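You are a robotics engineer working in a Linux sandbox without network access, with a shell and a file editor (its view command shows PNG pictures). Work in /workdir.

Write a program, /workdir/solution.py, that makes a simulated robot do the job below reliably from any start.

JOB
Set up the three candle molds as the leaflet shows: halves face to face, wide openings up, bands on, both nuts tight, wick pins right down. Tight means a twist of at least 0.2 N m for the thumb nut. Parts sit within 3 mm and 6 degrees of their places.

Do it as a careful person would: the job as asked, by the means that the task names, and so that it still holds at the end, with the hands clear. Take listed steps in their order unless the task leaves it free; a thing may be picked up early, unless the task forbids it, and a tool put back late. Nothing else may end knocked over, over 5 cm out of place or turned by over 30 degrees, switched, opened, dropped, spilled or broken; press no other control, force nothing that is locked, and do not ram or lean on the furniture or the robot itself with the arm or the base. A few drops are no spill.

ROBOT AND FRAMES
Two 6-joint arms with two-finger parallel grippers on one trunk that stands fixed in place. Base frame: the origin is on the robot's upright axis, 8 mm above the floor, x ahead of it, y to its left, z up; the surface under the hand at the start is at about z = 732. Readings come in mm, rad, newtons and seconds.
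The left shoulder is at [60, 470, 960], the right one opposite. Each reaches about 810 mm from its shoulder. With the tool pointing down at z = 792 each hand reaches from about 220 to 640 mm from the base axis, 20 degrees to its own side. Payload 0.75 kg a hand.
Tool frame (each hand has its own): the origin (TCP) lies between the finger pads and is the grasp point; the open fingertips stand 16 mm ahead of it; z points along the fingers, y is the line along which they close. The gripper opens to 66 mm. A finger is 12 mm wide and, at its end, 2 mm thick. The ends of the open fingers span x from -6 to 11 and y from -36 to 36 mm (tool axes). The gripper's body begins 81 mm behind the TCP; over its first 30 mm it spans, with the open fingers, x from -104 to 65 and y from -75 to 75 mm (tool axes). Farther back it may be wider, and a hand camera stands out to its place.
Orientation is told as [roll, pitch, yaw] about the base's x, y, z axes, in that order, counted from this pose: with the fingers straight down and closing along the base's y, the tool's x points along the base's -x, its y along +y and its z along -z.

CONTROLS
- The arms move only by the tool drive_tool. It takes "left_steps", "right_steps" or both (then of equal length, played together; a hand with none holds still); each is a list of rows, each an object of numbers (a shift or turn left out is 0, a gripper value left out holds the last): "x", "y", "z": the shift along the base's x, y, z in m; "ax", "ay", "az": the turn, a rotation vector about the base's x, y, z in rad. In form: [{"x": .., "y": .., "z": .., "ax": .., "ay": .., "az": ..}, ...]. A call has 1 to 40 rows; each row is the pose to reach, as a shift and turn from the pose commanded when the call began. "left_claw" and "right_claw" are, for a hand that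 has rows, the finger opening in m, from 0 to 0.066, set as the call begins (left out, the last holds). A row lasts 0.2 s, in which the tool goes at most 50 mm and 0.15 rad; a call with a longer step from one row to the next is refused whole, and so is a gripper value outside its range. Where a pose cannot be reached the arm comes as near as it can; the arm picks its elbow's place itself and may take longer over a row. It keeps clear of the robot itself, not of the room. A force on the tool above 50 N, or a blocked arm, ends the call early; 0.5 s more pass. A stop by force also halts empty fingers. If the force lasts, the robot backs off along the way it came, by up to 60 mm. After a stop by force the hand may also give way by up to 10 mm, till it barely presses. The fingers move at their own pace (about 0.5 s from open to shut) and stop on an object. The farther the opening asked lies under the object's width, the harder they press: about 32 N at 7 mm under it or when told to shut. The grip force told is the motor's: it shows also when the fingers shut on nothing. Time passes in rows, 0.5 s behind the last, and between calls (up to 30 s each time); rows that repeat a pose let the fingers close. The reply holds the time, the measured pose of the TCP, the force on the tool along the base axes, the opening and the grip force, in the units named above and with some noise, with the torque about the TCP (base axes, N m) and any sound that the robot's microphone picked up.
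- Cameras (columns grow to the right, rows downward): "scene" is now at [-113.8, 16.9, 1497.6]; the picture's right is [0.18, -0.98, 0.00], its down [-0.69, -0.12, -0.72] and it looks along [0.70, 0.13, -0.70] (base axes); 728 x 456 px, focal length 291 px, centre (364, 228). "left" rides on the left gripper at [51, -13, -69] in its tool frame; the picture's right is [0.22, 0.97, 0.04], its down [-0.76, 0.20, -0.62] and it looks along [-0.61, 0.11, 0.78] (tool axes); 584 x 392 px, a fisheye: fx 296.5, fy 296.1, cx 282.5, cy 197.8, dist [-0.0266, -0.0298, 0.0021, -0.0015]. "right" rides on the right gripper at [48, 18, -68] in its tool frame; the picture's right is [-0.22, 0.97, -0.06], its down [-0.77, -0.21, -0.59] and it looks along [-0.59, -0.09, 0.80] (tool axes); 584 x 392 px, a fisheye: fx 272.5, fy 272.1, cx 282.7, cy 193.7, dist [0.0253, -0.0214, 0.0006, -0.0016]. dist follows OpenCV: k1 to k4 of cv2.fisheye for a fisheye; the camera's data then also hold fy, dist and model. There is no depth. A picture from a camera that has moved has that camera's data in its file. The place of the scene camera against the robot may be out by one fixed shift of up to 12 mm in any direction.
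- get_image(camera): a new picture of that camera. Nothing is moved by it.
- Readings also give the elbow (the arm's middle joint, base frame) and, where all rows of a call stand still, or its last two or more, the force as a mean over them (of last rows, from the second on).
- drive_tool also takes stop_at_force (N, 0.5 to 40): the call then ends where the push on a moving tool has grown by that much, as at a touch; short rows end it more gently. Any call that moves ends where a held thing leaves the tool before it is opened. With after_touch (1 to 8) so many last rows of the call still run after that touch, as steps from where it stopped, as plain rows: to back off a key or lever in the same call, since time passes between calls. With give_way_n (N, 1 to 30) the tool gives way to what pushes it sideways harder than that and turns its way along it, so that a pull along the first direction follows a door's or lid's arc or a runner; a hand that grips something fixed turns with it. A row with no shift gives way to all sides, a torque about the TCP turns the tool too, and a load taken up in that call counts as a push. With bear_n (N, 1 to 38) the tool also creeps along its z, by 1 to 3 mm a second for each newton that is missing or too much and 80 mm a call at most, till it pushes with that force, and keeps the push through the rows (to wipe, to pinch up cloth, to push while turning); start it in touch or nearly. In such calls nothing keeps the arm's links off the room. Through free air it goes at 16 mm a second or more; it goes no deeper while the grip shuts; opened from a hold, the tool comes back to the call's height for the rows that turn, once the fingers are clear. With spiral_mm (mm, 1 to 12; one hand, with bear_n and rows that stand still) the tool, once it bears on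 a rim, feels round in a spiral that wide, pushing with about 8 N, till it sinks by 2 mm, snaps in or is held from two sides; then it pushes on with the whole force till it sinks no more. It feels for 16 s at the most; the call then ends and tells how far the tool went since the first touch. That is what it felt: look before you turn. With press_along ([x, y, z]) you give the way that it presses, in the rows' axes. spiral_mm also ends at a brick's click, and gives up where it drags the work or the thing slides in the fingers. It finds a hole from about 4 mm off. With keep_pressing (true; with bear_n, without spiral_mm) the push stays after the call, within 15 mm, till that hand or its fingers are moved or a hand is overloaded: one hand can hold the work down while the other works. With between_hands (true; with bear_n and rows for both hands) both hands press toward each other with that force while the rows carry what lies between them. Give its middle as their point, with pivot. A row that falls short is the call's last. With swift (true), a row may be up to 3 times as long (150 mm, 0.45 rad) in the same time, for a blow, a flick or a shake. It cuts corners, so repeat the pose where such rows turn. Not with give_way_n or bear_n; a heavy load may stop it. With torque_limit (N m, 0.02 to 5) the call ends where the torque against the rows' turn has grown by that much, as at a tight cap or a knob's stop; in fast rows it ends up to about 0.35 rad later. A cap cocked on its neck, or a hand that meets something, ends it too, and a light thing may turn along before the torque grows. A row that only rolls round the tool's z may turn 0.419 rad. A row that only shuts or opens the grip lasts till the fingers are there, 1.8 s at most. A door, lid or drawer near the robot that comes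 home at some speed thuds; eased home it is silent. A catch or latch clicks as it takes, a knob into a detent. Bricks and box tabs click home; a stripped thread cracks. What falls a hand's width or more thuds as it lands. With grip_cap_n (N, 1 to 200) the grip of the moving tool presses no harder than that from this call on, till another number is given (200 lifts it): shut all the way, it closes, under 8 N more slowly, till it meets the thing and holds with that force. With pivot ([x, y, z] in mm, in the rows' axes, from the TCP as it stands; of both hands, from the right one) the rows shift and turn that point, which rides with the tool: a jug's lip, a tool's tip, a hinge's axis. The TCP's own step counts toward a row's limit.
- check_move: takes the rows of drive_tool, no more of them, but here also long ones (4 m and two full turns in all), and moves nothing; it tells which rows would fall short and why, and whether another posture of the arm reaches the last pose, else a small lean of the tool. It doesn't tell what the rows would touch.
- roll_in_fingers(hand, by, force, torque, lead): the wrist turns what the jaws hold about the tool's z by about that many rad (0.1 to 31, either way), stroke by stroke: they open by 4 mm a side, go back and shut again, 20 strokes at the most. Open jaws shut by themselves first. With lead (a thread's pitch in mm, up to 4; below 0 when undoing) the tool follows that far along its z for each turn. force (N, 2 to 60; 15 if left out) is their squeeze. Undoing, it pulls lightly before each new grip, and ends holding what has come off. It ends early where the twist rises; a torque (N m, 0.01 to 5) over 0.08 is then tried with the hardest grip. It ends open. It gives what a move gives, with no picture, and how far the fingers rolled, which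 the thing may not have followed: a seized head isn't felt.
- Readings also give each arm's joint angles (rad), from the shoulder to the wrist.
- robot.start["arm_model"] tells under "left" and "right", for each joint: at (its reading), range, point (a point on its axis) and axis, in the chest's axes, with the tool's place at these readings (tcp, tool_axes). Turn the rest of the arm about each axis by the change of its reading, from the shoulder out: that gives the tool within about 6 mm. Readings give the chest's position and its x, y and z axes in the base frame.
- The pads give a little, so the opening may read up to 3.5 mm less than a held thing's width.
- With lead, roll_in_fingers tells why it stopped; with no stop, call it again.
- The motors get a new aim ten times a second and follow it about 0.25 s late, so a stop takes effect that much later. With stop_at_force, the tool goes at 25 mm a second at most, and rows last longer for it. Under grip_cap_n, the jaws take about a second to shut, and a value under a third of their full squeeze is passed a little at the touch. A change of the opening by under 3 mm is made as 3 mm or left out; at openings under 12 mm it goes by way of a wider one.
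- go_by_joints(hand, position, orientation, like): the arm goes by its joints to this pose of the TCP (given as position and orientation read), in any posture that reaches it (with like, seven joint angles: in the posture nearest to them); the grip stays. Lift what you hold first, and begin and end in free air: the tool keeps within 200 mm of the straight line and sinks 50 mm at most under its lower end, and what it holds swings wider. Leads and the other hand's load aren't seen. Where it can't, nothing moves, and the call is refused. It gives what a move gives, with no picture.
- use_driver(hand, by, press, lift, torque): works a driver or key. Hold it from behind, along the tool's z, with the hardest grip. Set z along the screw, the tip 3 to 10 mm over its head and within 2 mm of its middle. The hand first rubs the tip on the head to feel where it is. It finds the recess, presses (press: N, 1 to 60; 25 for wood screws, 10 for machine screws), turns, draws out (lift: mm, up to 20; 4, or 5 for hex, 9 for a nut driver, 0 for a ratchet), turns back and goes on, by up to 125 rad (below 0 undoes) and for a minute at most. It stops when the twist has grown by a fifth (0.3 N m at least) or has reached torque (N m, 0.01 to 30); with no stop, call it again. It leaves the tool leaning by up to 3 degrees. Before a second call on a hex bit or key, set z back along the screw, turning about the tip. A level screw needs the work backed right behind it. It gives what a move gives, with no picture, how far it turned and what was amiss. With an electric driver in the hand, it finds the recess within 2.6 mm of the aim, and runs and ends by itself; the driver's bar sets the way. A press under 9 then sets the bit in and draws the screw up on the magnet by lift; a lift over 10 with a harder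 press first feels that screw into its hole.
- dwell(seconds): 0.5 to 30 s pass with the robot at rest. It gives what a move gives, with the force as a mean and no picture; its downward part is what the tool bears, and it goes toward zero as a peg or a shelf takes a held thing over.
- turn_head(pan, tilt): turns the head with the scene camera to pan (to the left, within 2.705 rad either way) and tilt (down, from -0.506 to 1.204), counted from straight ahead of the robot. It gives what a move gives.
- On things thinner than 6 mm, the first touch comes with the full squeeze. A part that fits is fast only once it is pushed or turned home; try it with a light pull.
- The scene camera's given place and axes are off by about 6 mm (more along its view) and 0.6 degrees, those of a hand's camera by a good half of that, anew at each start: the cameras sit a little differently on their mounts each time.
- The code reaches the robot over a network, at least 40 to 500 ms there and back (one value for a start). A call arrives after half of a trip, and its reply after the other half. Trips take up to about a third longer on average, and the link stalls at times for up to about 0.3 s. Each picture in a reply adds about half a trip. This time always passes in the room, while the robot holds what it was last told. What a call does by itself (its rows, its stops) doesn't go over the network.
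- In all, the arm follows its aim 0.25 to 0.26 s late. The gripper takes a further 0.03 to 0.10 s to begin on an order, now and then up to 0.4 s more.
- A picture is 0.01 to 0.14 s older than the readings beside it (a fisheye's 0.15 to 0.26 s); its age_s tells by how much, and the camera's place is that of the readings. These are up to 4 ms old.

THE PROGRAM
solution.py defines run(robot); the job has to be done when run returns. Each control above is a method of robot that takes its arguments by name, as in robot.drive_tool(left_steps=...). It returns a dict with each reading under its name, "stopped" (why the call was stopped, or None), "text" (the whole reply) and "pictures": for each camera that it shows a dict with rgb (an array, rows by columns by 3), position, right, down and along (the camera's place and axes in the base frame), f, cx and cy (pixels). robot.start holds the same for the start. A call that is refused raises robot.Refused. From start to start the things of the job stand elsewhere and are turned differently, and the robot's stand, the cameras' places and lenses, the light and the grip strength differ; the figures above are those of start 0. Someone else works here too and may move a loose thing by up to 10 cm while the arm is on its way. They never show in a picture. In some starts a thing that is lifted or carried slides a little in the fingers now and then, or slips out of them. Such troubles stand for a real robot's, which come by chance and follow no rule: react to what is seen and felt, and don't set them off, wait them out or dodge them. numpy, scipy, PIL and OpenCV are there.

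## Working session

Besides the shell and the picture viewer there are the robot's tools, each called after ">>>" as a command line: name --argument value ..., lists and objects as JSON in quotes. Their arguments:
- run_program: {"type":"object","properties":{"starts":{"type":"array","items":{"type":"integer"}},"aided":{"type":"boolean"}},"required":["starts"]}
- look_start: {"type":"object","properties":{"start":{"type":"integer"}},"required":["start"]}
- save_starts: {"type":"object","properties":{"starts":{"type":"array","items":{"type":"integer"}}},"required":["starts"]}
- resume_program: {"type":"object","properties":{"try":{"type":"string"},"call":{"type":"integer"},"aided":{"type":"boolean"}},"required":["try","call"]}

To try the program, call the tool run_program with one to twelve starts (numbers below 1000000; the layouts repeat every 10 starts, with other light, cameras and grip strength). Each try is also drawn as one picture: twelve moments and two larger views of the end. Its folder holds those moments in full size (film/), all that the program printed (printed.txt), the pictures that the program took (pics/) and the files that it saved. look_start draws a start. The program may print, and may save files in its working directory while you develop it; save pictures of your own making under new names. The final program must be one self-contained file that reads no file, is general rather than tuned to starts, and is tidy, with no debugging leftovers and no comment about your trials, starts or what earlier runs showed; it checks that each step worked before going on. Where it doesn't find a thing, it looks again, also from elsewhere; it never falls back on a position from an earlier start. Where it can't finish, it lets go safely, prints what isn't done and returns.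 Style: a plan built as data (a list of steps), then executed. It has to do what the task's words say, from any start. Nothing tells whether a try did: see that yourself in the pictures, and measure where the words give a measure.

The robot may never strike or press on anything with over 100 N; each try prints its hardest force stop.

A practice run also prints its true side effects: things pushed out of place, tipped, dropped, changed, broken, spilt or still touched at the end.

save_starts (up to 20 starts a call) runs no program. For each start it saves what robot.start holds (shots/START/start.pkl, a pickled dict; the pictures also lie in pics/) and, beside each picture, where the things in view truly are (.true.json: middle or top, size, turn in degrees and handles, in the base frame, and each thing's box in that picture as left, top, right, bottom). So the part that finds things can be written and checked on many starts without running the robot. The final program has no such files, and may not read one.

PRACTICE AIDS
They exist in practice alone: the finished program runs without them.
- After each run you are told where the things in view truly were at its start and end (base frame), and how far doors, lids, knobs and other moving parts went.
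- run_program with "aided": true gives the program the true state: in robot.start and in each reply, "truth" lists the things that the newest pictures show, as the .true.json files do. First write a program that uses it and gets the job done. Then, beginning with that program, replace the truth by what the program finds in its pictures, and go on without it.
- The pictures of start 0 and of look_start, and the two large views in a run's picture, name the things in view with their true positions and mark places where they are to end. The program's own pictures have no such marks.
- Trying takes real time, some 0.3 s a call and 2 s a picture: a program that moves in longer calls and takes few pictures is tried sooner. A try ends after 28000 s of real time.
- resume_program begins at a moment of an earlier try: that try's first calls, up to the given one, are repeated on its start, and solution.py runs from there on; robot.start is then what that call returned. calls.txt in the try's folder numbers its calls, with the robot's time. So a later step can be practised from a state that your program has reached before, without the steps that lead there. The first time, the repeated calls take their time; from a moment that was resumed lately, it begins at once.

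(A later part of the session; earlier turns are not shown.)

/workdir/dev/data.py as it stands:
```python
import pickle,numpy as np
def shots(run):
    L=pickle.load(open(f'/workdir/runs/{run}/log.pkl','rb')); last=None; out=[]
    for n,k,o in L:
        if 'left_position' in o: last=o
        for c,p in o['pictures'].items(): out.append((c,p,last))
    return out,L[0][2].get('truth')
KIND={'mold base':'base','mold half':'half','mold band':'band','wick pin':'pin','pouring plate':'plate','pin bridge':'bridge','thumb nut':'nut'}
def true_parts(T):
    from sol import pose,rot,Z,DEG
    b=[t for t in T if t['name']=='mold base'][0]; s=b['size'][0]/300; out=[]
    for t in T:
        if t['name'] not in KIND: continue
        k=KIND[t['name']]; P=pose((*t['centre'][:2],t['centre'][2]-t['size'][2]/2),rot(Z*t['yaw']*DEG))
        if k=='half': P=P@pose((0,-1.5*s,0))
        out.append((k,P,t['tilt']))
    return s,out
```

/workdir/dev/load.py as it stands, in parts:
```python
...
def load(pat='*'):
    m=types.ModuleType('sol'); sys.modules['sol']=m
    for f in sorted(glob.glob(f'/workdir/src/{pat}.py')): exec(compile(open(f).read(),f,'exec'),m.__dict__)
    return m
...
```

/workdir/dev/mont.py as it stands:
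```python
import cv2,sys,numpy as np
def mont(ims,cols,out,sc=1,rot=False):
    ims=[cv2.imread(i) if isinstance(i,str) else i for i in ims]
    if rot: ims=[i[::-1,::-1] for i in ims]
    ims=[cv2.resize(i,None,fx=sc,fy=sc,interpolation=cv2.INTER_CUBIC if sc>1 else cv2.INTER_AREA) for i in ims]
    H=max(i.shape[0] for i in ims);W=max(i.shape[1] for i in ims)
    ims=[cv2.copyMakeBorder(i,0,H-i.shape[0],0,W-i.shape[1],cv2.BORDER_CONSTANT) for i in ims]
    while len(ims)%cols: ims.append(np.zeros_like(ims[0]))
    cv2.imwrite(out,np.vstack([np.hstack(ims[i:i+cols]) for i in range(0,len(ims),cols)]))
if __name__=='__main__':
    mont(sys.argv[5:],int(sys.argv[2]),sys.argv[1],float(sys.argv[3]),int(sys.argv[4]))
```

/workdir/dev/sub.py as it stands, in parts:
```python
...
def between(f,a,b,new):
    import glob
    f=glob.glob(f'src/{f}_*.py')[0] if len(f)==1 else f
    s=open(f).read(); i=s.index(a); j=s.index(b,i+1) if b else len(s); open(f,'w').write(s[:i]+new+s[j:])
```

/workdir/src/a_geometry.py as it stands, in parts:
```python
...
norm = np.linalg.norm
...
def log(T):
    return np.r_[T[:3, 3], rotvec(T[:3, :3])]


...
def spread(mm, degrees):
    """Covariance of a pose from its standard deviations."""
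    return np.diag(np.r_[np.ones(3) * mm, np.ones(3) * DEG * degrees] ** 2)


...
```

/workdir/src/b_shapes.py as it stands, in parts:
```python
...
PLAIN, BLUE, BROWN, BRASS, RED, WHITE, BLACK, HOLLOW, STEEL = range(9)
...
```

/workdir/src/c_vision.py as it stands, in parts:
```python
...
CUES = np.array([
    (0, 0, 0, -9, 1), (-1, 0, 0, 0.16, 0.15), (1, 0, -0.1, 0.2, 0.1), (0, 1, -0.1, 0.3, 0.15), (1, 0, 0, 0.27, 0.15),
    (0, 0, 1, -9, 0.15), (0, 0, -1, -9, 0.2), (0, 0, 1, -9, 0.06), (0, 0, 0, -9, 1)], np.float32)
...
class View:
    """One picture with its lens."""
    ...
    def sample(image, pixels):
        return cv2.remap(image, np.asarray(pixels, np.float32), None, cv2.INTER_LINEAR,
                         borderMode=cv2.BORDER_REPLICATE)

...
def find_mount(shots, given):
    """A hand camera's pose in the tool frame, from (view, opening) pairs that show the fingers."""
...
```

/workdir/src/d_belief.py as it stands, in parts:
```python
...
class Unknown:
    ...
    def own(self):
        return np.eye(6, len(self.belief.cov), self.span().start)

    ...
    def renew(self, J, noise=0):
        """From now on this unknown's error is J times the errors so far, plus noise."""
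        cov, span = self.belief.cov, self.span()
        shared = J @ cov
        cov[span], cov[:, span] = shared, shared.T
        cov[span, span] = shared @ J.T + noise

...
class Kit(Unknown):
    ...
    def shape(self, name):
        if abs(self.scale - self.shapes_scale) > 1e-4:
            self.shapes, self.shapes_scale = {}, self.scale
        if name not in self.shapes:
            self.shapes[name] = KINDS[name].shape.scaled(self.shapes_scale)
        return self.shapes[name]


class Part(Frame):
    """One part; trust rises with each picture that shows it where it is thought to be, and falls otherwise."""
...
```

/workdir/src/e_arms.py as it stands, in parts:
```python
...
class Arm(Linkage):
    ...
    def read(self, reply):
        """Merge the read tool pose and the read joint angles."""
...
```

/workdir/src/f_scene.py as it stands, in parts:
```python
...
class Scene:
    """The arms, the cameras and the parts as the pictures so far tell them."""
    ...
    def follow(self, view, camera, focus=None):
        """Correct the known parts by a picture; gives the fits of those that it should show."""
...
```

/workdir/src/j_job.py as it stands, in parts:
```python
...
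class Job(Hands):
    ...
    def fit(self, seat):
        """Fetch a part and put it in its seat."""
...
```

```bash
cd /workdir; cut -c1-170 runs/012_start0/trace.txt | head -40; grep scale runs/011_start*/trace.txt; cd runs/012_start0; ls o*.jpg;  python3 ../../dev/mont.py ../../v/a.png 3 0.55 0 o*.jpg
```

```text
284 0s ===== 8 slide the left band on cpu 1
286 753s   look right band:0.55/20
286 753s   turns band 0.56 0.35 0.36 0.71 0.29 0.23
286 753s pick band [524.8 -231.6 746.0] right rating 0.94 lean 12.00 width 43.91 camera below
288 763s   look right base:0.79/0 *band:0.70/1
291 768s   width 42.80 of 43.91
292 770s ===== holding cpu 3
293 770s   look right pin:0.12/2 *band:0.86/0
296 782s   look right base:0.91/2 *band:0.65/0
296 782s   doubt 0.40 [0.4 0.9] at [-2.9 -3.5 41.3 -2.9 -3.7 42.2]
298 785s   settled [-0.4 -0.1 26.5 -0.4 0.1 26.4]
299 787s   sink [-0.5 -0.2 15.9 -0.5 0.1 16.0]
300 788s   sink [-0.1 0.6 1.5 -0.1 0.8 1.5]
301 790s   home [-1.6 1.3 -0.2 -1.6 1.6 0.2] attempts 1
304 794s   look right base:0.97/1 *band:0.47/0
304 794s   released [-1.6 1.3 -0.4 -1.6 1.6 0.1] [-0.0 -0.6 -0.4]
304 794s ===== 9 slide the middle band on cpu 4
306 802s   look right
306 802s   turns band 0.64 0.36 0.37 0.58 0.30 0.53
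306 802s   lost band [524.7 -141.7 745.9] found [524.9 -141.2 746.3]
308 806s   look right
308 806s   turns band 0.70 0.27 0.30 0.60 0.31 0.62
308 806s pick band [524.8 -141.8 745.7] right rating 1.00 lean 4.21 width 47.56 camera below
311 817s   look right base:0.67/1 *band:0.56/6 half:0.52/3
311 817s Traceback (most recent call last):
  File "solution.py", line 1928, in run
    _main(rec,job)
    ~~~~~^^^^^^^^^
  File "solution.py", line 1937, in _main
    step.action(job,*step.arguments); job.at+=1
    ~~~~~~~~~~~^^^^^^^^^^^^^^^^^^^^^
  File "solution.py", line 1782, in fit
    arm = arm or self.fetch(seat.name, self.base.pose() @ self.seat_pose(seat), lift)
                 ~~~~~~~~~~^^^^^^^^^^^^^^^^^^^^^^^^^^^^^^^^^^^^^^^^^^^^^^^^^^^^^^^^^^
  File "solution.py", line 1601, in fetch
    self.pick(part, hold)
    ~~~~~~~~~^^^^^^^^^^^^
  File "solution.py", line 1520, in pick
    raise Trouble(f"the {part.name} isn't where it was")
sol.Trouble: the band isn't where it was
runs/011_start0/trace.txt:26 72s scale 95.78 table 732.51 plate3[439  31] bridge3[372  57] base3[582  68] half3[434 333] half3[422 399] half3[733 296] nut3[ 298 -268] nut3[ 422 -159] half3[493 263] pin3[ 605 -174] pin2[ 628 -224] band1[ 525 -231] band2[ 525 -141] half2[732 385] pin3[ 641 -281] half2[496 531]
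runs/011_start3/trace.txt:26 70s scale 102.00 table 737.65 plate3[489 -14] bridge3[325 115] base3[567  23] nut3[ 380 -298] half3[428 275] half3[740 293] half3[677  66] half3[710 348] pin3[ 589 -244] pin2[ 607 -364] band3[ 516 -309] band3[ 488 -426] band3[ 517 -232] half3[572 498] half3[458 386] pin3[ 597 -305] nut3[ 485 -255] nut1[801 907]
o0286.jpg
o0288.jpg
o0293.jpg
o0296.jpg
o0304.jpg
o0306.jpg
o0308.jpg
o0311.jpg
```

View /workdir/v/a.png

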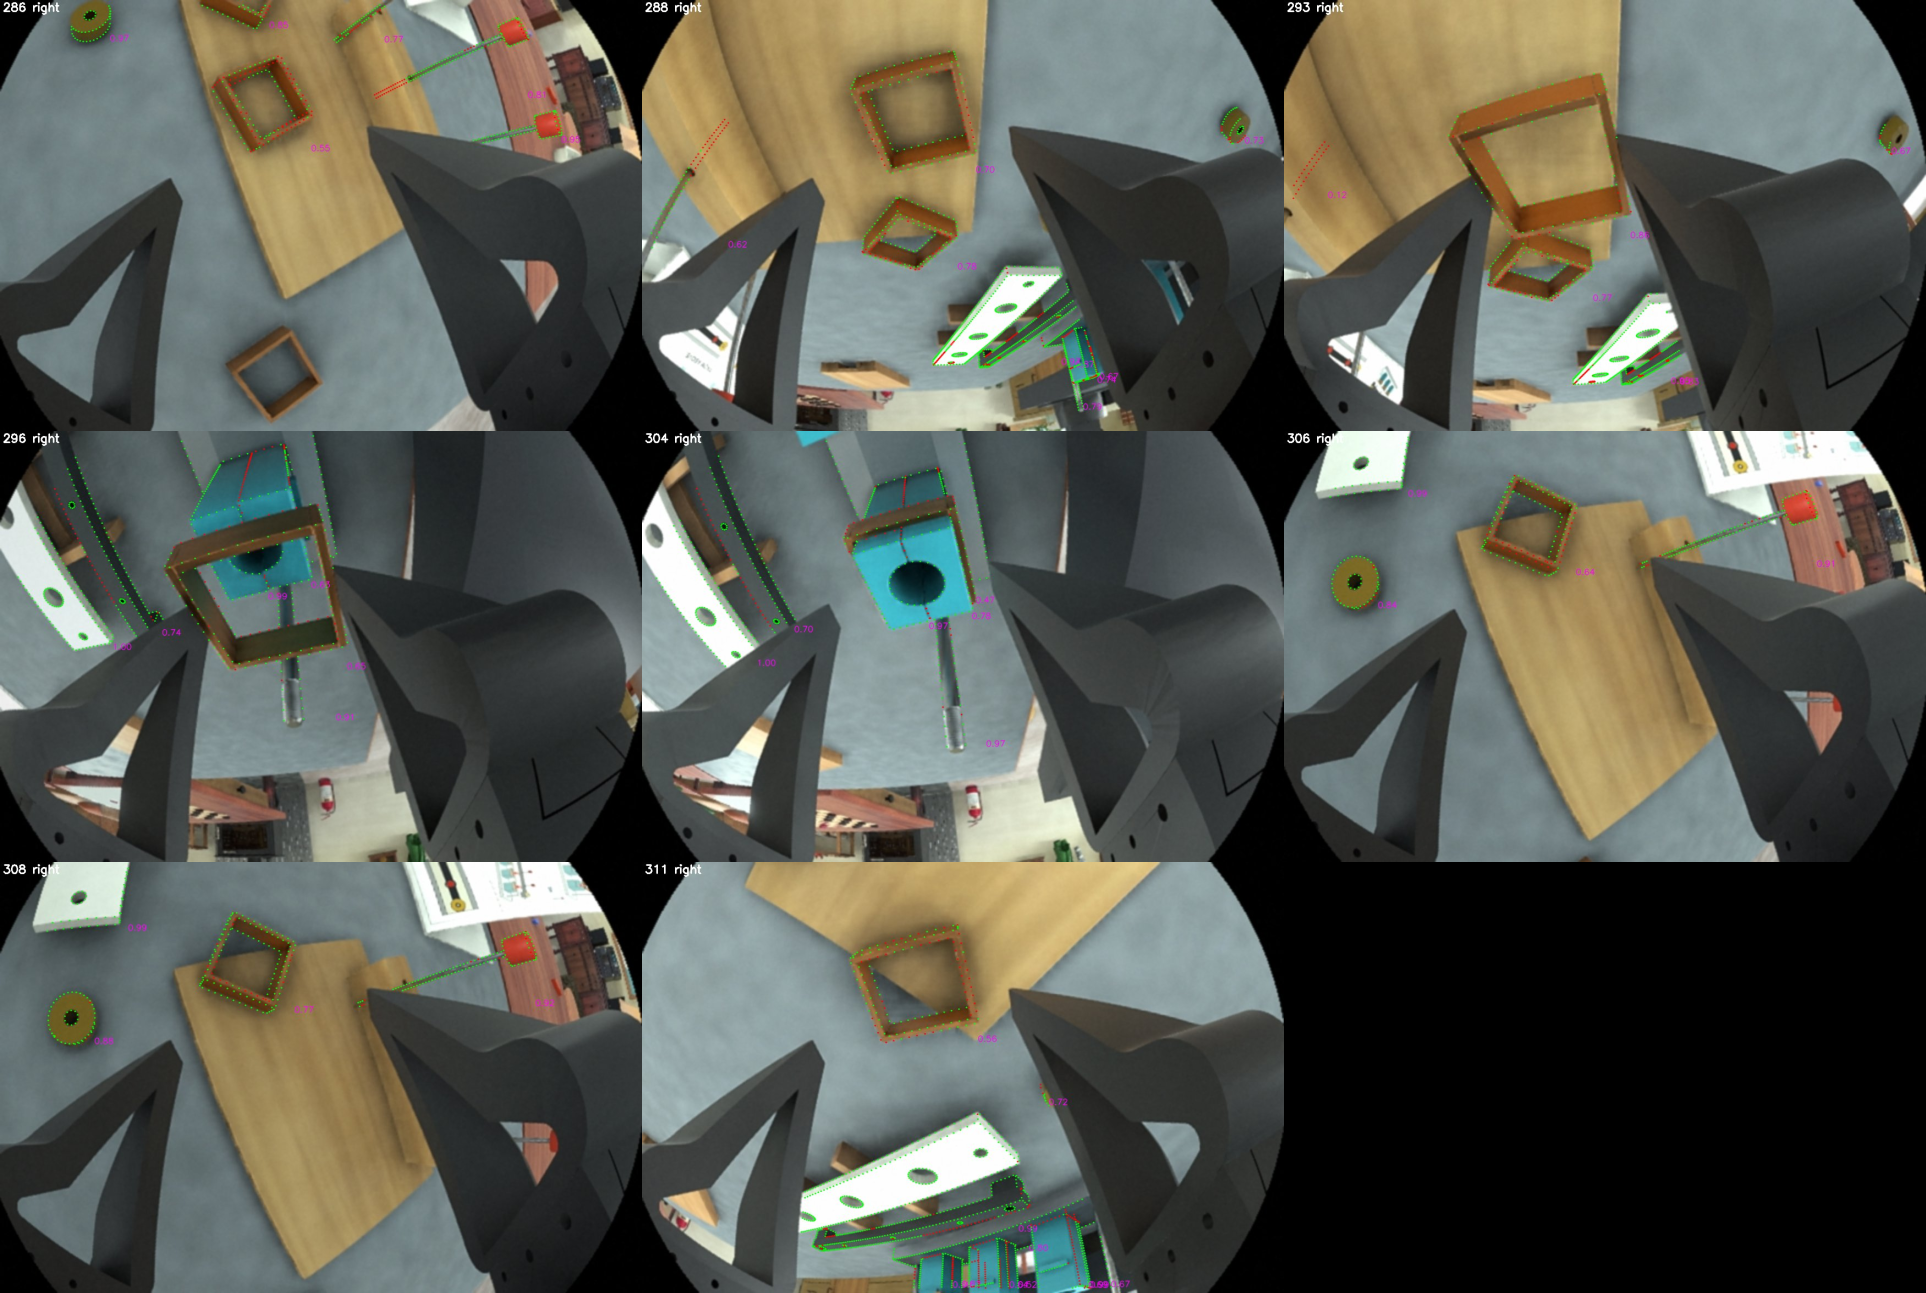

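```bash
cd /workdir && cat > dev/t_cue.py <<'E'
import sys; sys.path.insert(0,'/workdir/dev'); from rp import *
from data import *
def stats(view,fit,look):
    o=fit.outline; k=o.looks==look
    if k.sum()<8: return None
    off=np.arange(-4,5); line=o.pixels[:,None]+off[:,None]*o.normals[:,None]; t=view.sample(view.tones,line)@CUES[look,:3]; rgb=view.sample(view.rgb,line); g=norm(rgb[:,2:]-rgb[:,:-2],axis=2)[:,2:5].max(1)
    return np.r_[np.percentile(t[k,2],[15,50]),np.percentile(t[k,2]-t[k,6],[15,50]),np.percentile(g[k],[15,50]),o.weight[k]@fit.found[k]/o.weight[k].sum(),fit.found[~k].mean(),fit.score]
if __name__=='__main__':
  R='012_start0'
  for n in(286,288,293,296,304,306,308,311):
    j=ck(R,n,'l'); v=View(pic(R,n)); F=j.follow(v,j.arms[1].camera,j.focus)
    for p,f in F.items():
        if p.name=='band': print(n,stats(v,f,BROWN))
  for st in range(10):
    L=pickle.load(open(f'runs/005_start{st}/log.pkl','rb')); S,T=shots(f'005_start{st}'); s,parts=true_parts(T); sc=Scene(L[0][2]); sc.kit.value[:2]=s,parts[0][1][2,3]; sc.belief.cov[0,0]=1e-5
    for k,P,_ in parts: p=Part(sc.kit,k,P); p.trust=3; p.renew(0*p.own(),spread(1,(4,4,1) if k=='band' else 1)); sc.parts.append(p)
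    D={}
    for a in sc.arms:
        Q=[(View(p),r) for c,p,r in S if c==a.side]; a.camera.value=find_mount([(v,66) for v,r in Q[:1]],a.camera.value)
        for v,r in Q:
            for b in sc.arms: b.read(r)
            for p,f in sc.follow(v,a.camera).items():
                p.trust=3; x=stats(v,f,p.shape.look)
                if x is not None and f.score>.45 and f.share>.6 and norm(f.T[:3,3])<450: D.setdefault(p.name,[]).append(x)
    for n in('band','nut','pin','half'): print(n,st,np.median(D[n],0) if n in D else None)
E
python3 dev/t_cue.py | sort
```

```text
286 [ 0.17  0.2   0.05  0.09 12.98 25.18  0.47  0.31  0.55]
286 [ 0.17  0.31  0.04  0.18 23.31 38.24  0.77  0.97  0.85]
288 [ 0.16  0.18  0.04  0.1  17.07 31.44  0.58  0.91  0.7 ]
288 [ 0.17  0.19  0.09  0.19 29.57 57.95  0.73  0.59  0.78]
293 [ 0.16  0.18  0.08  0.18 30.18 66.11  0.69  0.7   0.77]
293 [ 0.17  0.22  0.08  0.15 32.72 51.92  0.77  0.73  0.86]
296 [ 0.03  0.16  0.11  0.21 53.58 73.34  0.52  0.77  0.65]
304 [ 0.1   0.13  0.17  0.22 38.81 61.93  0.31  0.86  0.47]
306 [ 0.15  0.2   0.05  0.12 18.95 33.29  0.51  0.68  0.64]
308 [ 0.17  0.2   0.05  0.14 16.   30.32  0.63  0.92  0.77]
311 [ 0.15  0.18  0.05  0.09 11.76 32.26  0.41  0.93  0.56]
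band 0 [ 0.17  0.23  0.08  0.15 28.07 49.69  0.64  0.71  0.75]
band 1 [ 0.25  0.34  0.06  0.15 26.52 47.42  0.64  0.71  0.76]
band 2 [ 0.25  0.3   0.08  0.14 35.04 52.88  0.67  0.63  0.79]
band 3 [ 0.39  0.45  0.12  0.2  30.76 52.4   0.8   0.51  0.84]
band 4 [ 0.27  0.33  0.09  0.16 30.54 47.67  0.75  0.7   0.86]
band 5 [ 0.25  0.32  0.06  0.14 26.67 46.61  0.69  0.67  0.8 ]
band 6 [ 0.23  0.33  0.16  0.2  29.84 53.69  0.79  0.61  0.84]
band 7 [ 0.18  0.25  0.1   0.16 28.63 50.92  0.67  0.72  0.77]
band 8 [ 0.27  0.32  0.13  0.2  39.44 65.92  0.78  0.66  0.86]
band 9 [ 0.24  0.33  0.11  0.2  24.71 42.14  0.68  0.75  0.82]
half 0 [ 0.35  0.4   0.24  0.29 28.89 45.11  0.95  0.81  0.93]
half 1 [ 0.33  0.37  0.28  0.32 32.69 43.31  0.98  0.85  0.93]
half 2 [ 0.29  0.34  0.24  0.29 29.72 43.14  0.91  0.82  0.95]
half 3 [ 0.22  0.25  0.2   0.24 19.76 29.83  0.96  0.78  0.95]
half 4 [ 0.25  0.31  0.2   0.26 25.83 36.01  0.93  0.86  0.94]
half 5 [ 0.22  0.25  0.19  0.22 22.93 30.44  0.96  0.88  0.96]
half 6 [ 0.3   0.35  0.26  0.3  32.5  49.74  0.95  0.8   0.9 ]
half 7 [ 0.24  0.3   0.21  0.26 29.12 39.34  0.92  0.82  0.92]
half 8 [ 0.27  0.31  0.2   0.26 31.84 41.77  0.92  0.79  0.92]
half 9 [ 0.26  0.31  0.2   0.25 24.72 37.01  0.95  0.79  0.98]
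nut 0 [ 0.31  0.35  0.3   0.36 46.5  53.28  0.93  0.92  0.99]
nut 1 [ 0.49  0.53  0.46  0.51 54.12 58.75  0.97  0.97  1.  ]
nut 2 [ 0.45  0.46  0.16  0.21 22.15 39.26  0.94  0.94  0.99]
nut 3 [ 0.43  0.47 -0.03  0.17 17.11 37.59  0.69  0.97  0.81]
nut 4 [ 0.29  0.33  0.28  0.32 39.93 42.37  0.85  0.94  0.96]
nut 5 [ 0.31  0.35  0.33  0.37 42.18 45.55  0.92  0.97  0.97]
nut 6 [ 0.34  0.42  0.32  0.37 37.41 41.53  0.92  0.91  0.98]
nut 7 [ 0.35  0.44  0.18  0.21 19.84 27.08  0.79  0.89  0.9 ]
nut 8 [ 0.47  0.5   0.22  0.25 30.4  59.24  0.93  0.9   0.99]
nut 9 [ 0.35  0.39  0.3   0.34 35.27 39.11  0.92  0.95  0.96]
pin 0 [ 0.37  0.38  0.39  0.4  79.15 86.69  0.95  0.67  0.87]
pin 1 [ 0.41  0.45  0.38  0.41 73.93 81.66  0.96  0.67  0.88]
pin 2 [ 0.4   0.43  0.37  0.38 79.01 84.45  0.93  0.63  0.83]
pin 3 [ 0.52  0.55  0.39  0.42 69.05 73.19  0.93  0.63  0.85]
pin 4 [ 0.36  0.38  0.32  0.34 67.33 71.85  0.94  0.53  0.82]
pin 5 [ 0.5   0.53  0.42  0.46 81.23 83.88  0.93  0.63  0.85]
pin 6 None
pin 7 [  0.31   0.35   0.33   0.35 103.64 118.48   0.9    0.62   0.84]
pin 8 [ 0.39  0.41  0.29  0.4  56.82 85.72  0.91  0.63  0.85]
pin 9 [ 0.36  0.39  0.36  0.39 56.78 61.45  0.93  0.62  0.85]/workdir/dev/t_cue.py:7: RuntimeWarning: Mean of empty slice.
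  return np.r_[np.percentile(t[k,2],[15,50]),np.percentile(t[k,2]-t[k,6],[15,50]),np.percentile(g[k],[15,50]),o.weight[k]@fit.found[k]/o.weight[k].sum(),fit.found[~k].mean(),fit.score]
numpy/_core/_methods.py:144: RuntimeWarning: invalid value encountered in scalar divide
  ret = ret.dtype.type(ret / rcount)
```

```bash
cd /workdir && python3 - <<'E'
import sys; sys.path.insert(0,'/workdir/dev'); from sub import *
between('c','CUES = np.array([','DIRECTIONS,','''CUES = np.array([
    (0, 0, 0, -9, 1), (-1, 0, 0, 0.12, 0.13), (1, 0.3, -0.15, 0.2, 0.08), (0, 1, -0.15, 0.24, 0.12),
    (1, 0, 0, 0.22, 0.15), (0, 0, 1, -9, 0.15), (0, 0, -1, -9, 0.2), (0, 0, 1, -9, 0.06), (0, 0, 0, -9, 1)], np.float32)
''')
E
python3 dev/t_cue.py 2>/dev/null| sort | grep -v 'half\|pin'
```

```text
286 [ 0.25  0.3   0.05  0.1  13.57 26.79  0.56  0.36  0.62]
286 [ 0.25  0.47  0.04  0.25 23.37 38.32  0.85  0.97  0.91]
288 [ 0.24  0.26  0.04  0.12 17.07 31.42  0.79  0.91  0.87]
288 [ 0.25  0.28  0.11  0.27 29.89 57.4   0.82  0.59  0.83]
293 [ 0.23  0.26  0.09  0.26 30.91 67.58  0.79  0.67  0.83]
293 [ 0.25  0.33  0.09  0.2  33.04 51.62  0.86  0.72  0.9 ]
296 [ 0.11  0.23  0.17  0.27 52.23 72.97  0.75  0.73  0.84]
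304 [ 0.15  0.18  0.22  0.31 38.93 61.02  0.7   0.79  0.81]
306 [ 0.23  0.26  0.04  0.21 20.76 35.06  0.77  0.93  0.87]
308 [ 0.24  0.27  0.05  0.21 16.69 31.44  0.8   0.93  0.9 ]
311 [ 0.21  0.26  0.05  0.11 11.77 32.53  0.69  0.93  0.82]
band 0 [ 0.23  0.33  0.11  0.21 30.39 51.04  0.73  0.69  0.83]
band 1 [ 0.38  0.5   0.09  0.21 28.04 47.21  0.67  0.72  0.79]
band 2 [ 0.36  0.45  0.11  0.21 34.68 52.81  0.69  0.65  0.81]
band 3 [ 0.52  0.62  0.15  0.26 31.14 51.84  0.84  0.51  0.86]
band 4 [ 0.37  0.45  0.13  0.22 30.97 47.5   0.82  0.7   0.88]
band 5 [ 0.34  0.47  0.1   0.24 26.3  46.34  0.71  0.67  0.82]
band 6 [ 0.29  0.47  0.21  0.27 29.96 54.18  0.79  0.61  0.84]
band 7 [ 0.26  0.35  0.11  0.2  28.38 51.23  0.71  0.68  0.79]
band 8 [ 0.42  0.49  0.19  0.28 41.47 65.93  0.78  0.65  0.86]
band 9 [ 0.33  0.46  0.12  0.26 24.72 41.45  0.71  0.77  0.82]
nut 0 [ 0.33  0.36  0.32  0.37 46.34 53.33  0.97  0.93  0.99]
nut 1 [ 0.51  0.54  0.47  0.51 53.8  58.72  0.97  0.97  0.99]
nut 2 [ 0.45  0.46  0.15  0.22 22.21 39.38  0.95  0.94  0.99]
nut 3 [ 0.45  0.48 -0.06  0.19 16.94 37.34  0.7   0.97  0.81]
nut 4 [ 0.29  0.34  0.28  0.32 40.21 42.79  0.97  0.91  1.  ]
nut 5 [ 0.33  0.36  0.33  0.38 42.25 44.26  0.96  0.98  0.98]
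nut 6 [ 0.36  0.42  0.33  0.38 37.46 41.53  0.94  0.91  0.98]
nut 7 [ 0.37  0.45  0.19  0.21 19.68 26.68  0.86  0.89  0.94]
nut 8 [ 0.48  0.51  0.23  0.27 30.33 59.56  0.93  0.9   0.99]
nut 9 [ 0.37  0.41  0.31  0.34 35.36 39.12  0.96  0.94  0.99]
```

```bash
cd /workdir && ls && wc -l src/* dev/* && cat src/j_job.py
```

```text
dev
old
pics
runs
shots
solution.py
src
start0
v
    164 src/a_geometry.py
    227 src/b_shapes.py
    270 src/c_vision.py
    143 src/d_belief.py
    119 src/e_arms.py
    139 src/f_scene.py
    177 src/g_room.py
    179 src/h_rig.py
    189 src/i_hands.py
    253 src/j_job.py
     44 dev/ba.py
     10 dev/build.py
   1677 dev/cam0.pkl
   1533 dev/cam3.pkl
   1534 dev/cam5.pkl
   1569 dev/cam8.pkl
   1748 dev/camba0.pkl
   1618 dev/camba3.pkl
   1623 dev/camba5.pkl
   1639 dev/camba8.pkl
     27 dev/camposes.py
     17 dev/data.py
     13 dev/fingcal.py
     40 dev/fingfit.py
     51 dev/harness.py
     37 dev/kin.py
     16 dev/load.py
      7 dev/main.py
     11 dev/mont.py
     24 dev/ortho.py
     27 dev/rp.py
     20 dev/stiff.py
     13 dev/stiff2.py
     23 dev/stiff3.py
      9 dev/sub.py
     25 dev/t_cue.py
     27 dev/t_hand.py
     62 dev/t_plan.py
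     29 dev/t_survey.py
     15 dev/top.py
     18 dev/truth.py
     33 dev/x_settle.py
     43 dev/xlib.py
  15442 total
# --------------------------------------------------------------------------
# The steps of the job
# --------------------------------------------------------------------------

# A part's place on the base: where its origin goes, its heading, the height at which it first meets the other parts,
# and how far beside its place it hovers, enters, and is pushed at the end.
Seat = namedtuple("Seat", "name place yaw entry beside")
HOVER = 12


class Job(Hands):
    def survey(self):
        """Find the hand cameras' mounts and the parts."""
        self.call("turn_head", pan=0.1, tilt=0.85)
        view = self.overview()
        for arm in self.arms:
            shots = [(View(self.robot.start["pictures"][arm.side]), self.robot.start[arm.side + "_gripper_width"]),
                     (self.picture(arm.side), arm.opening)]
            arm.camera.value = find_mount(shots, arm.camera.value)
            A = adjoint(inverse(arm.camera.value))
            arm.camera.loosen(A @ spread(0.4, 0.3) @ A.T)
        for name in ("plate", "bridge", "base"):
            if not self.loose(name):
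                self.discover(view, self.head, name)
        self.search_for("base")
        self.base = self.loose("base")[0]
        if self.base.pose()[0, 1] < 0:
            self.base.relabel(rot(np.pi * Z))
        self.middle = self.base.middle()[1]
        self.find_leaflet()
        self.sweep([name for name in KINDS if name != "base"])
        self.find_pin_block()

    def find_leaflet(self):
        """The leaflet is the white card that leans back behind the base."""
        behind = apply(inverse(self.base.pose()), GRID)[..., 1] > 55
        white = GRID[ndimage.binary_opening((self.table_tones()[..., 2] > 0.25) & behind, iterations=2)]
        if len(white) > 100:
            R = max(turns(Z, *range(-20, 21)), key=lambda R: (white @ R[:, 0] < (white @ R[:, 0]).min() + 14).sum())
            x, y, _ = (white @ R).T
            ends = y[x < x.min() + 30].min() - 8, y[x < x.min() + 30].max() + 8
            corners = [(x.min() + back, end, self.kit.table + z) for end in ends
                       for back, z in ((-6, 0), (150, 0), (75, 330), (150, 330))]
            self.walls = [Solid(corners @ R.T)]
            note('leaflet', self.walls[0].corners[[0, 4], :2])  # DEV

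    def find_pin_block(self):
        pins = sorted((part.middle() for part in self.loose("pin") if part.trust > 1), key=lambda p: p[1])
        if len(pins) > 1:
            along = unit((pins[-1] - pins[0]) * (1, 1, 0))
            row = np.linspace(pins[0] - 22 * along, pins[-1] + 22 * along, 40) * (1, 1, 0) + (self.kit.table + 33) * Z
            self.pin_block = balls(np.vstack([row + aside * np.cross(Z, along) for aside in (-17, 0, 17)]), 0)

    def working_place(self):
        """Where the base is to stand: close to the robot, where both hands reach it from above."""
        wood = GRID[self.table_tones()[..., 0] > 0.06] + (self.kit.table + 10) * Z
        for part in self.loose("nut") + self.loose("band"):
            wood = wood[norm(wood - part.middle(), axis=1) > 45]
        places = [pose((x, y, self.kit.table), rot(-np.pi / 2 * Z)) for x in (264, 254) for y in (15, 35, -5)]
        return min(places, key=lambda T: (self.base.shape.solids[0].placed(T).distance(wood) < 15).sum())

    def bring_base(self):
        """Clear the working place and carry the base there by its studs, with both hands."""
        goal = self.working_place()
        keep_out = block((-215, -95, 0), (215, 95, 50)).placed(goal)
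        for _ in range(10):
            footprint = block(self.base.shape.low - 99 * Z, self.base.shape.high).placed(goal)
            blocking = [part for part in self.loose() if part is not self.base and part.name != "pin"
                        and (footprint.distance(part.cloud()[:, :3]).min() < 20
                             or footprint.distance(part.middle()[None])[0] < 55)]
            if not blocking:
                break
            self.set_aside(blocking[0], keep_out)
        else:
            raise Trouble("the working place isn't clear")
        self.carry_base(goal)

    def base_way(self, goal):
        """The poses through which the base is carried, just high enough."""
        start = self.base.pose()
        step = log(inverse(start) @ goal)
        stops = [start @ exp(share * step) for share in np.linspace(0, 1, 5)]
        under = block(self.base.shape.low - 99 * Z, self.base.shape.high)
        cloud = np.vstack([part.cloud()[:, :3] for part in self.loose() if part is not self.base])
        top = max(cloud[under.placed(T).distance(cloud) < 25, 2].max(initial=self.kit.table + 30) for T in stops)
        return [start] + [shifted(T, (top + 25 - self.kit.table) * Z) for T in stops] + [goal]

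    def stud_grip(self, arm, way):
        room, scale, best = Room(self, [self.base]), self.kit.scale, (0, None)
        for grip in STUD_GRIPS[STUDS[arm.side == "right"]]:
            tools = [grip.tool(T, scale) for T in way]
            rating = grip.merit * ramp(arm.path_slack([arm.joints(T) for T in tools]), 0, 0.3)
            if rating > best[0]:
                rating *= room.rate(arm, tools[0], 30, 0) * room.rate(arm, tools[-1], 30, 0)
                rating *= ramp(min(room.gap(arm, arm.joints(T), open_hand(8)) for T in tools), 0, 30)
                best = max(best, (rating, grip), key=lambda pair: pair[0])
        note('  stud grip', arm.side, best[0], best[1] and best[1].tool(way[0], 1)[:3, 2])  # DEV
        if best[1] is None:
            raise Trouble("the base's studs can't be reached")
        return best[1]

    def carry_base(self, goal):
        base = self.base
        holds = {arm: self.stud_grip(arm, self.base_way(goal)) for arm in self.arms}
        for arm, grip in holds.items():
            self.travel(arm, backed(grip.tool(base.pose(), self.kit.scale), BACK_OFF), 40)
        for arm in self.arms:
            fit = self.look(arm, base)[1].get(base)
            if fit is None or not fit.good():
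                raise Trouble("the base isn't where it was")
        way = self.base_way(shifted(goal, (self.kit.table - goal[2, 3]) * Z))

        def carry(T0, T1, gain):
            count = int(norm(T1[:3, 3] - T0[:3, 3]) / 10) + 1
            poses = [T0 @ exp(log(inverse(T0) @ T1) * (i + 1) / count) for i in range(count)]
            self.move({arm: [arm.joints(grip.tool(T, self.kit.scale)) for T in poses] for arm, grip in holds.items()},
                      gain=gain)
            note('  carry', *[arm.pose()[:3, 3] - grip.tool(T1, self.kit.scale)[:3, 3] for arm, grip in holds.items()])  # DEV

        for arm, grip in holds.items():
            self.settle(arm, grip.tool(way[0], self.kit.scale), within=1.5)
        unloaded = {arm: (arm.trim, arm.friction) for arm in self.arms}
        self.set_fingers(dict.fromkeys(self.arms, 0))
        try:
            if min(arm.opening for arm in self.arms) < 3:
                raise Trouble("the fingers missed a stud")
            carry(way[0], way[1], 0.8)
            for T0, T1 in zip(way[1:2] + way[1:-2], way[1:-1]):
                carry(T0, T1, 0.8)
            carry(way[-2], shifted(way[-1], 5 * Z), 0.8)
            base.value = way[-1]
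        finally:
            rest = {arm: arm.command - arm.trim + unloaded[arm][0] for arm in self.arms}
            self.play({arm: np.linspace(arm.command, rest[arm], 10) for arm in self.arms})
            for arm in self.arms:
                arm.trim, arm.friction = unloaded[arm]
            base.shake((8, 8, 0.2), (0.05, 0.05, 3), base.pose()[:3, 3])
            self.set_fingers(dict.fromkeys(self.arms, 40))
            self.move({arm: arm.line(arm.pose(), backed(arm.pose(), BACK_OFF + 15)) for arm in self.arms})
        self.look_at_base()

    def look_at_base(self):
        for arm in self.free_arms(self.base.middle()):
            points = apply(self.base.pose(), np.array([(x, 0, 70) for x in SOCKETS]))
            if self.face([arm], points, 250, 50, Y, self.parts):
                fit = self.look(arm, self.base)[1].get(self.base)
                if fit is None or not fit.good():
                    raise Trouble("the base isn't where it was")

    def seat_pose(self, seat):
        return pose(self.kit.scale * np.array(seat.place), rot(seat.yaw * DEG * Z))

    def fit(self, seat):
        """Fetch a part and put it in its seat."""
        lift = seat.entry * self.kit.scale + HOVER
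        arm = next((arm for arm in self.arms if self.held(arm) and self.held(arm).name == seat.name), None)
        arm = arm or self.fetch(seat.name, self.base.pose() @ self.seat_pose(seat), lift)
        checkpoint(self, 'holding')  # DEV
        Insertion(self, arm, seat).run()


class Insertion:
    """Putting the held part into its seat."""

    def __init__(self, job, arm, seat):
        self.job, self.arm, self.seat, self.part = job, arm, seat, job.held(arm)
        self.entry = seat.entry * job.kit.scale
        self.keys = job.kit.scale * np.array(HANDLING[seat.name].keys)
        job.check_load(arm)
        self.goal = inverse(job.base.pose()) @ job.best_turn(arm, job.base.pose() @ job.seat_pose(seat), self.entry + HOVER)

    def tool(self, *offset):
        """The tool pose that puts the part that far from its seat, along the base's axes."""
        return self.job.base.pose() @ shifted(self.goal, offset) @ inverse(self.part.value)

    def offsets(self):
        return apply(self.part.seen_from(self.job.base)[0], self.keys) - apply(self.goal, self.keys)

    def height(self):
        return self.offsets()[:, 2].mean()

    def doubt(self):
        """The key point that is least well known against the base: how badly, along which way, and where it is."""
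        T, J = self.part.seen_from(self.job.base)
        R, doubts = self.part.pose()[:3, :3], []
        for key in self.keys:
            K = (R @ np.c_[np.eye(3), -skew(key)] @ J)[:2]
            values, vectors = np.linalg.eigh(K @ self.job.belief.cov @ K.T)
            doubts.append((np.sqrt(values[1]), np.r_[vectors[:, 1], 0], apply(self.part.pose(), key)))
        return max(doubts, key=lambda doubt: doubt[0])

    def sight(self, within):
        """Look with the hand's own camera, then with the other hand's till the part's place is well known."""
        job, other = self.job, self.job.other(self.arm)
        job.check_load(self.arm)
        for _ in range(3):
            doubt, blind, key = self.doubt()
            note('  doubt', doubt, blind[:2], 'at', self.offsets())  # DEV
            points = key - HOVER / 2 * Z + np.array([(0, 0, 5), (0, 0, -3)])
            if doubt < within or not job.face([other], points, 170, 30, blind, [self.part]):
                break
            job.look(other, self.part)

    def sink(self, x, y):
        """Go down in short pushes as far as the part goes; gives the height that is left."""
        while True:
            height = min(self.height(), self.entry)
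            push = 7 if height > self.entry - 4 else 14
            self.job.glide(self.arm, self.tool(x, y, max(height - push, -4)), push / 3, gain=0)
            note('  sink', self.offsets())  # DEV
            if self.height() > height - 3 or self.height() < 2:
                return self.height()

    def run(self):
        job, arm, part = self.job, self.arm, self.part
        hover, enter, home = self.seat.beside
        job.travel(arm, self.tool(0, hover, self.entry + HOVER))
        for attempt in range(12):
            if attempt % 2 == 0:
                self.sight(0.6)
            x, y = job.random.normal(0, min(0.1 * attempt, 0.6), 2)
            job.settle(arm, self.tool(x, y + enter, self.entry + 4), apply(part.value, self.keys))
            note('  settled', self.offsets())  # DEV
            if self.sink(x, y + enter) < 3:
                break
            job.glide(arm, self.tool(x, y + enter, self.entry + 6), 4)
            part.shake(0.3, 1, arm.pose()[:3, 3])
        else:
            raise Trouble(f"the {part.name} doesn't go in")
        if home != enter:
            job.glide(arm, self.tool(0, enter, 3), 2, gain=0)
            job.glide(arm, self.tool(0, home, 3), 2, gain=0)
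        job.glide(arm, self.tool(0, home, -4), 2, gain=0)
        note('  home', self.offsets(), 'attempts', attempt + 1)  # DEV
        job.let_go(arm, job.base)
        part.seat = self.seat
        job.look(arm, part)
        note('  released', self.offsets(), rotvec((inverse(self.goal) @ part.value)[:3, :3]) / DEG)  # DEV


Step = namedtuple("Step", "title action arguments")
MOLDS = list(zip(("left", "middle", "right"), SOCKETS))
PLAN = [
    Step("find the parts", Job.survey, ()),
    Step("bring the base within reach", Job.bring_base, ()),
    *(Step(f"stand the {mold} rear half in the base", Job.fit, (Seat("half", (x, 9.8, 8), 0, 12, (-7, -7, 3)),))
      for mold, x in MOLDS),
    *(Step(f"stand the {mold} front half against it", Job.fit, (Seat("half", (x, -9.5, 8), 180, 12, (-10, 0, 0)),))
      for mold, x in MOLDS),
    *(Step(f"slide the {mold} band on", Job.fit, (Seat("band", (x, 0, 74), 0, 24, (0, 0, 0)),)) for mold, x in MOLDS),
    Step("lay the pouring plate over the studs", Job.fit, (Seat("plate", (0, 0, 98), 0, 50, (0, 0, 0)),)),
    Step("set the pin bridge on the plate", Job.fit, (Seat("bridge", (0, 0, 106), 0, 42, (0, 0, 0)),)),
]
```

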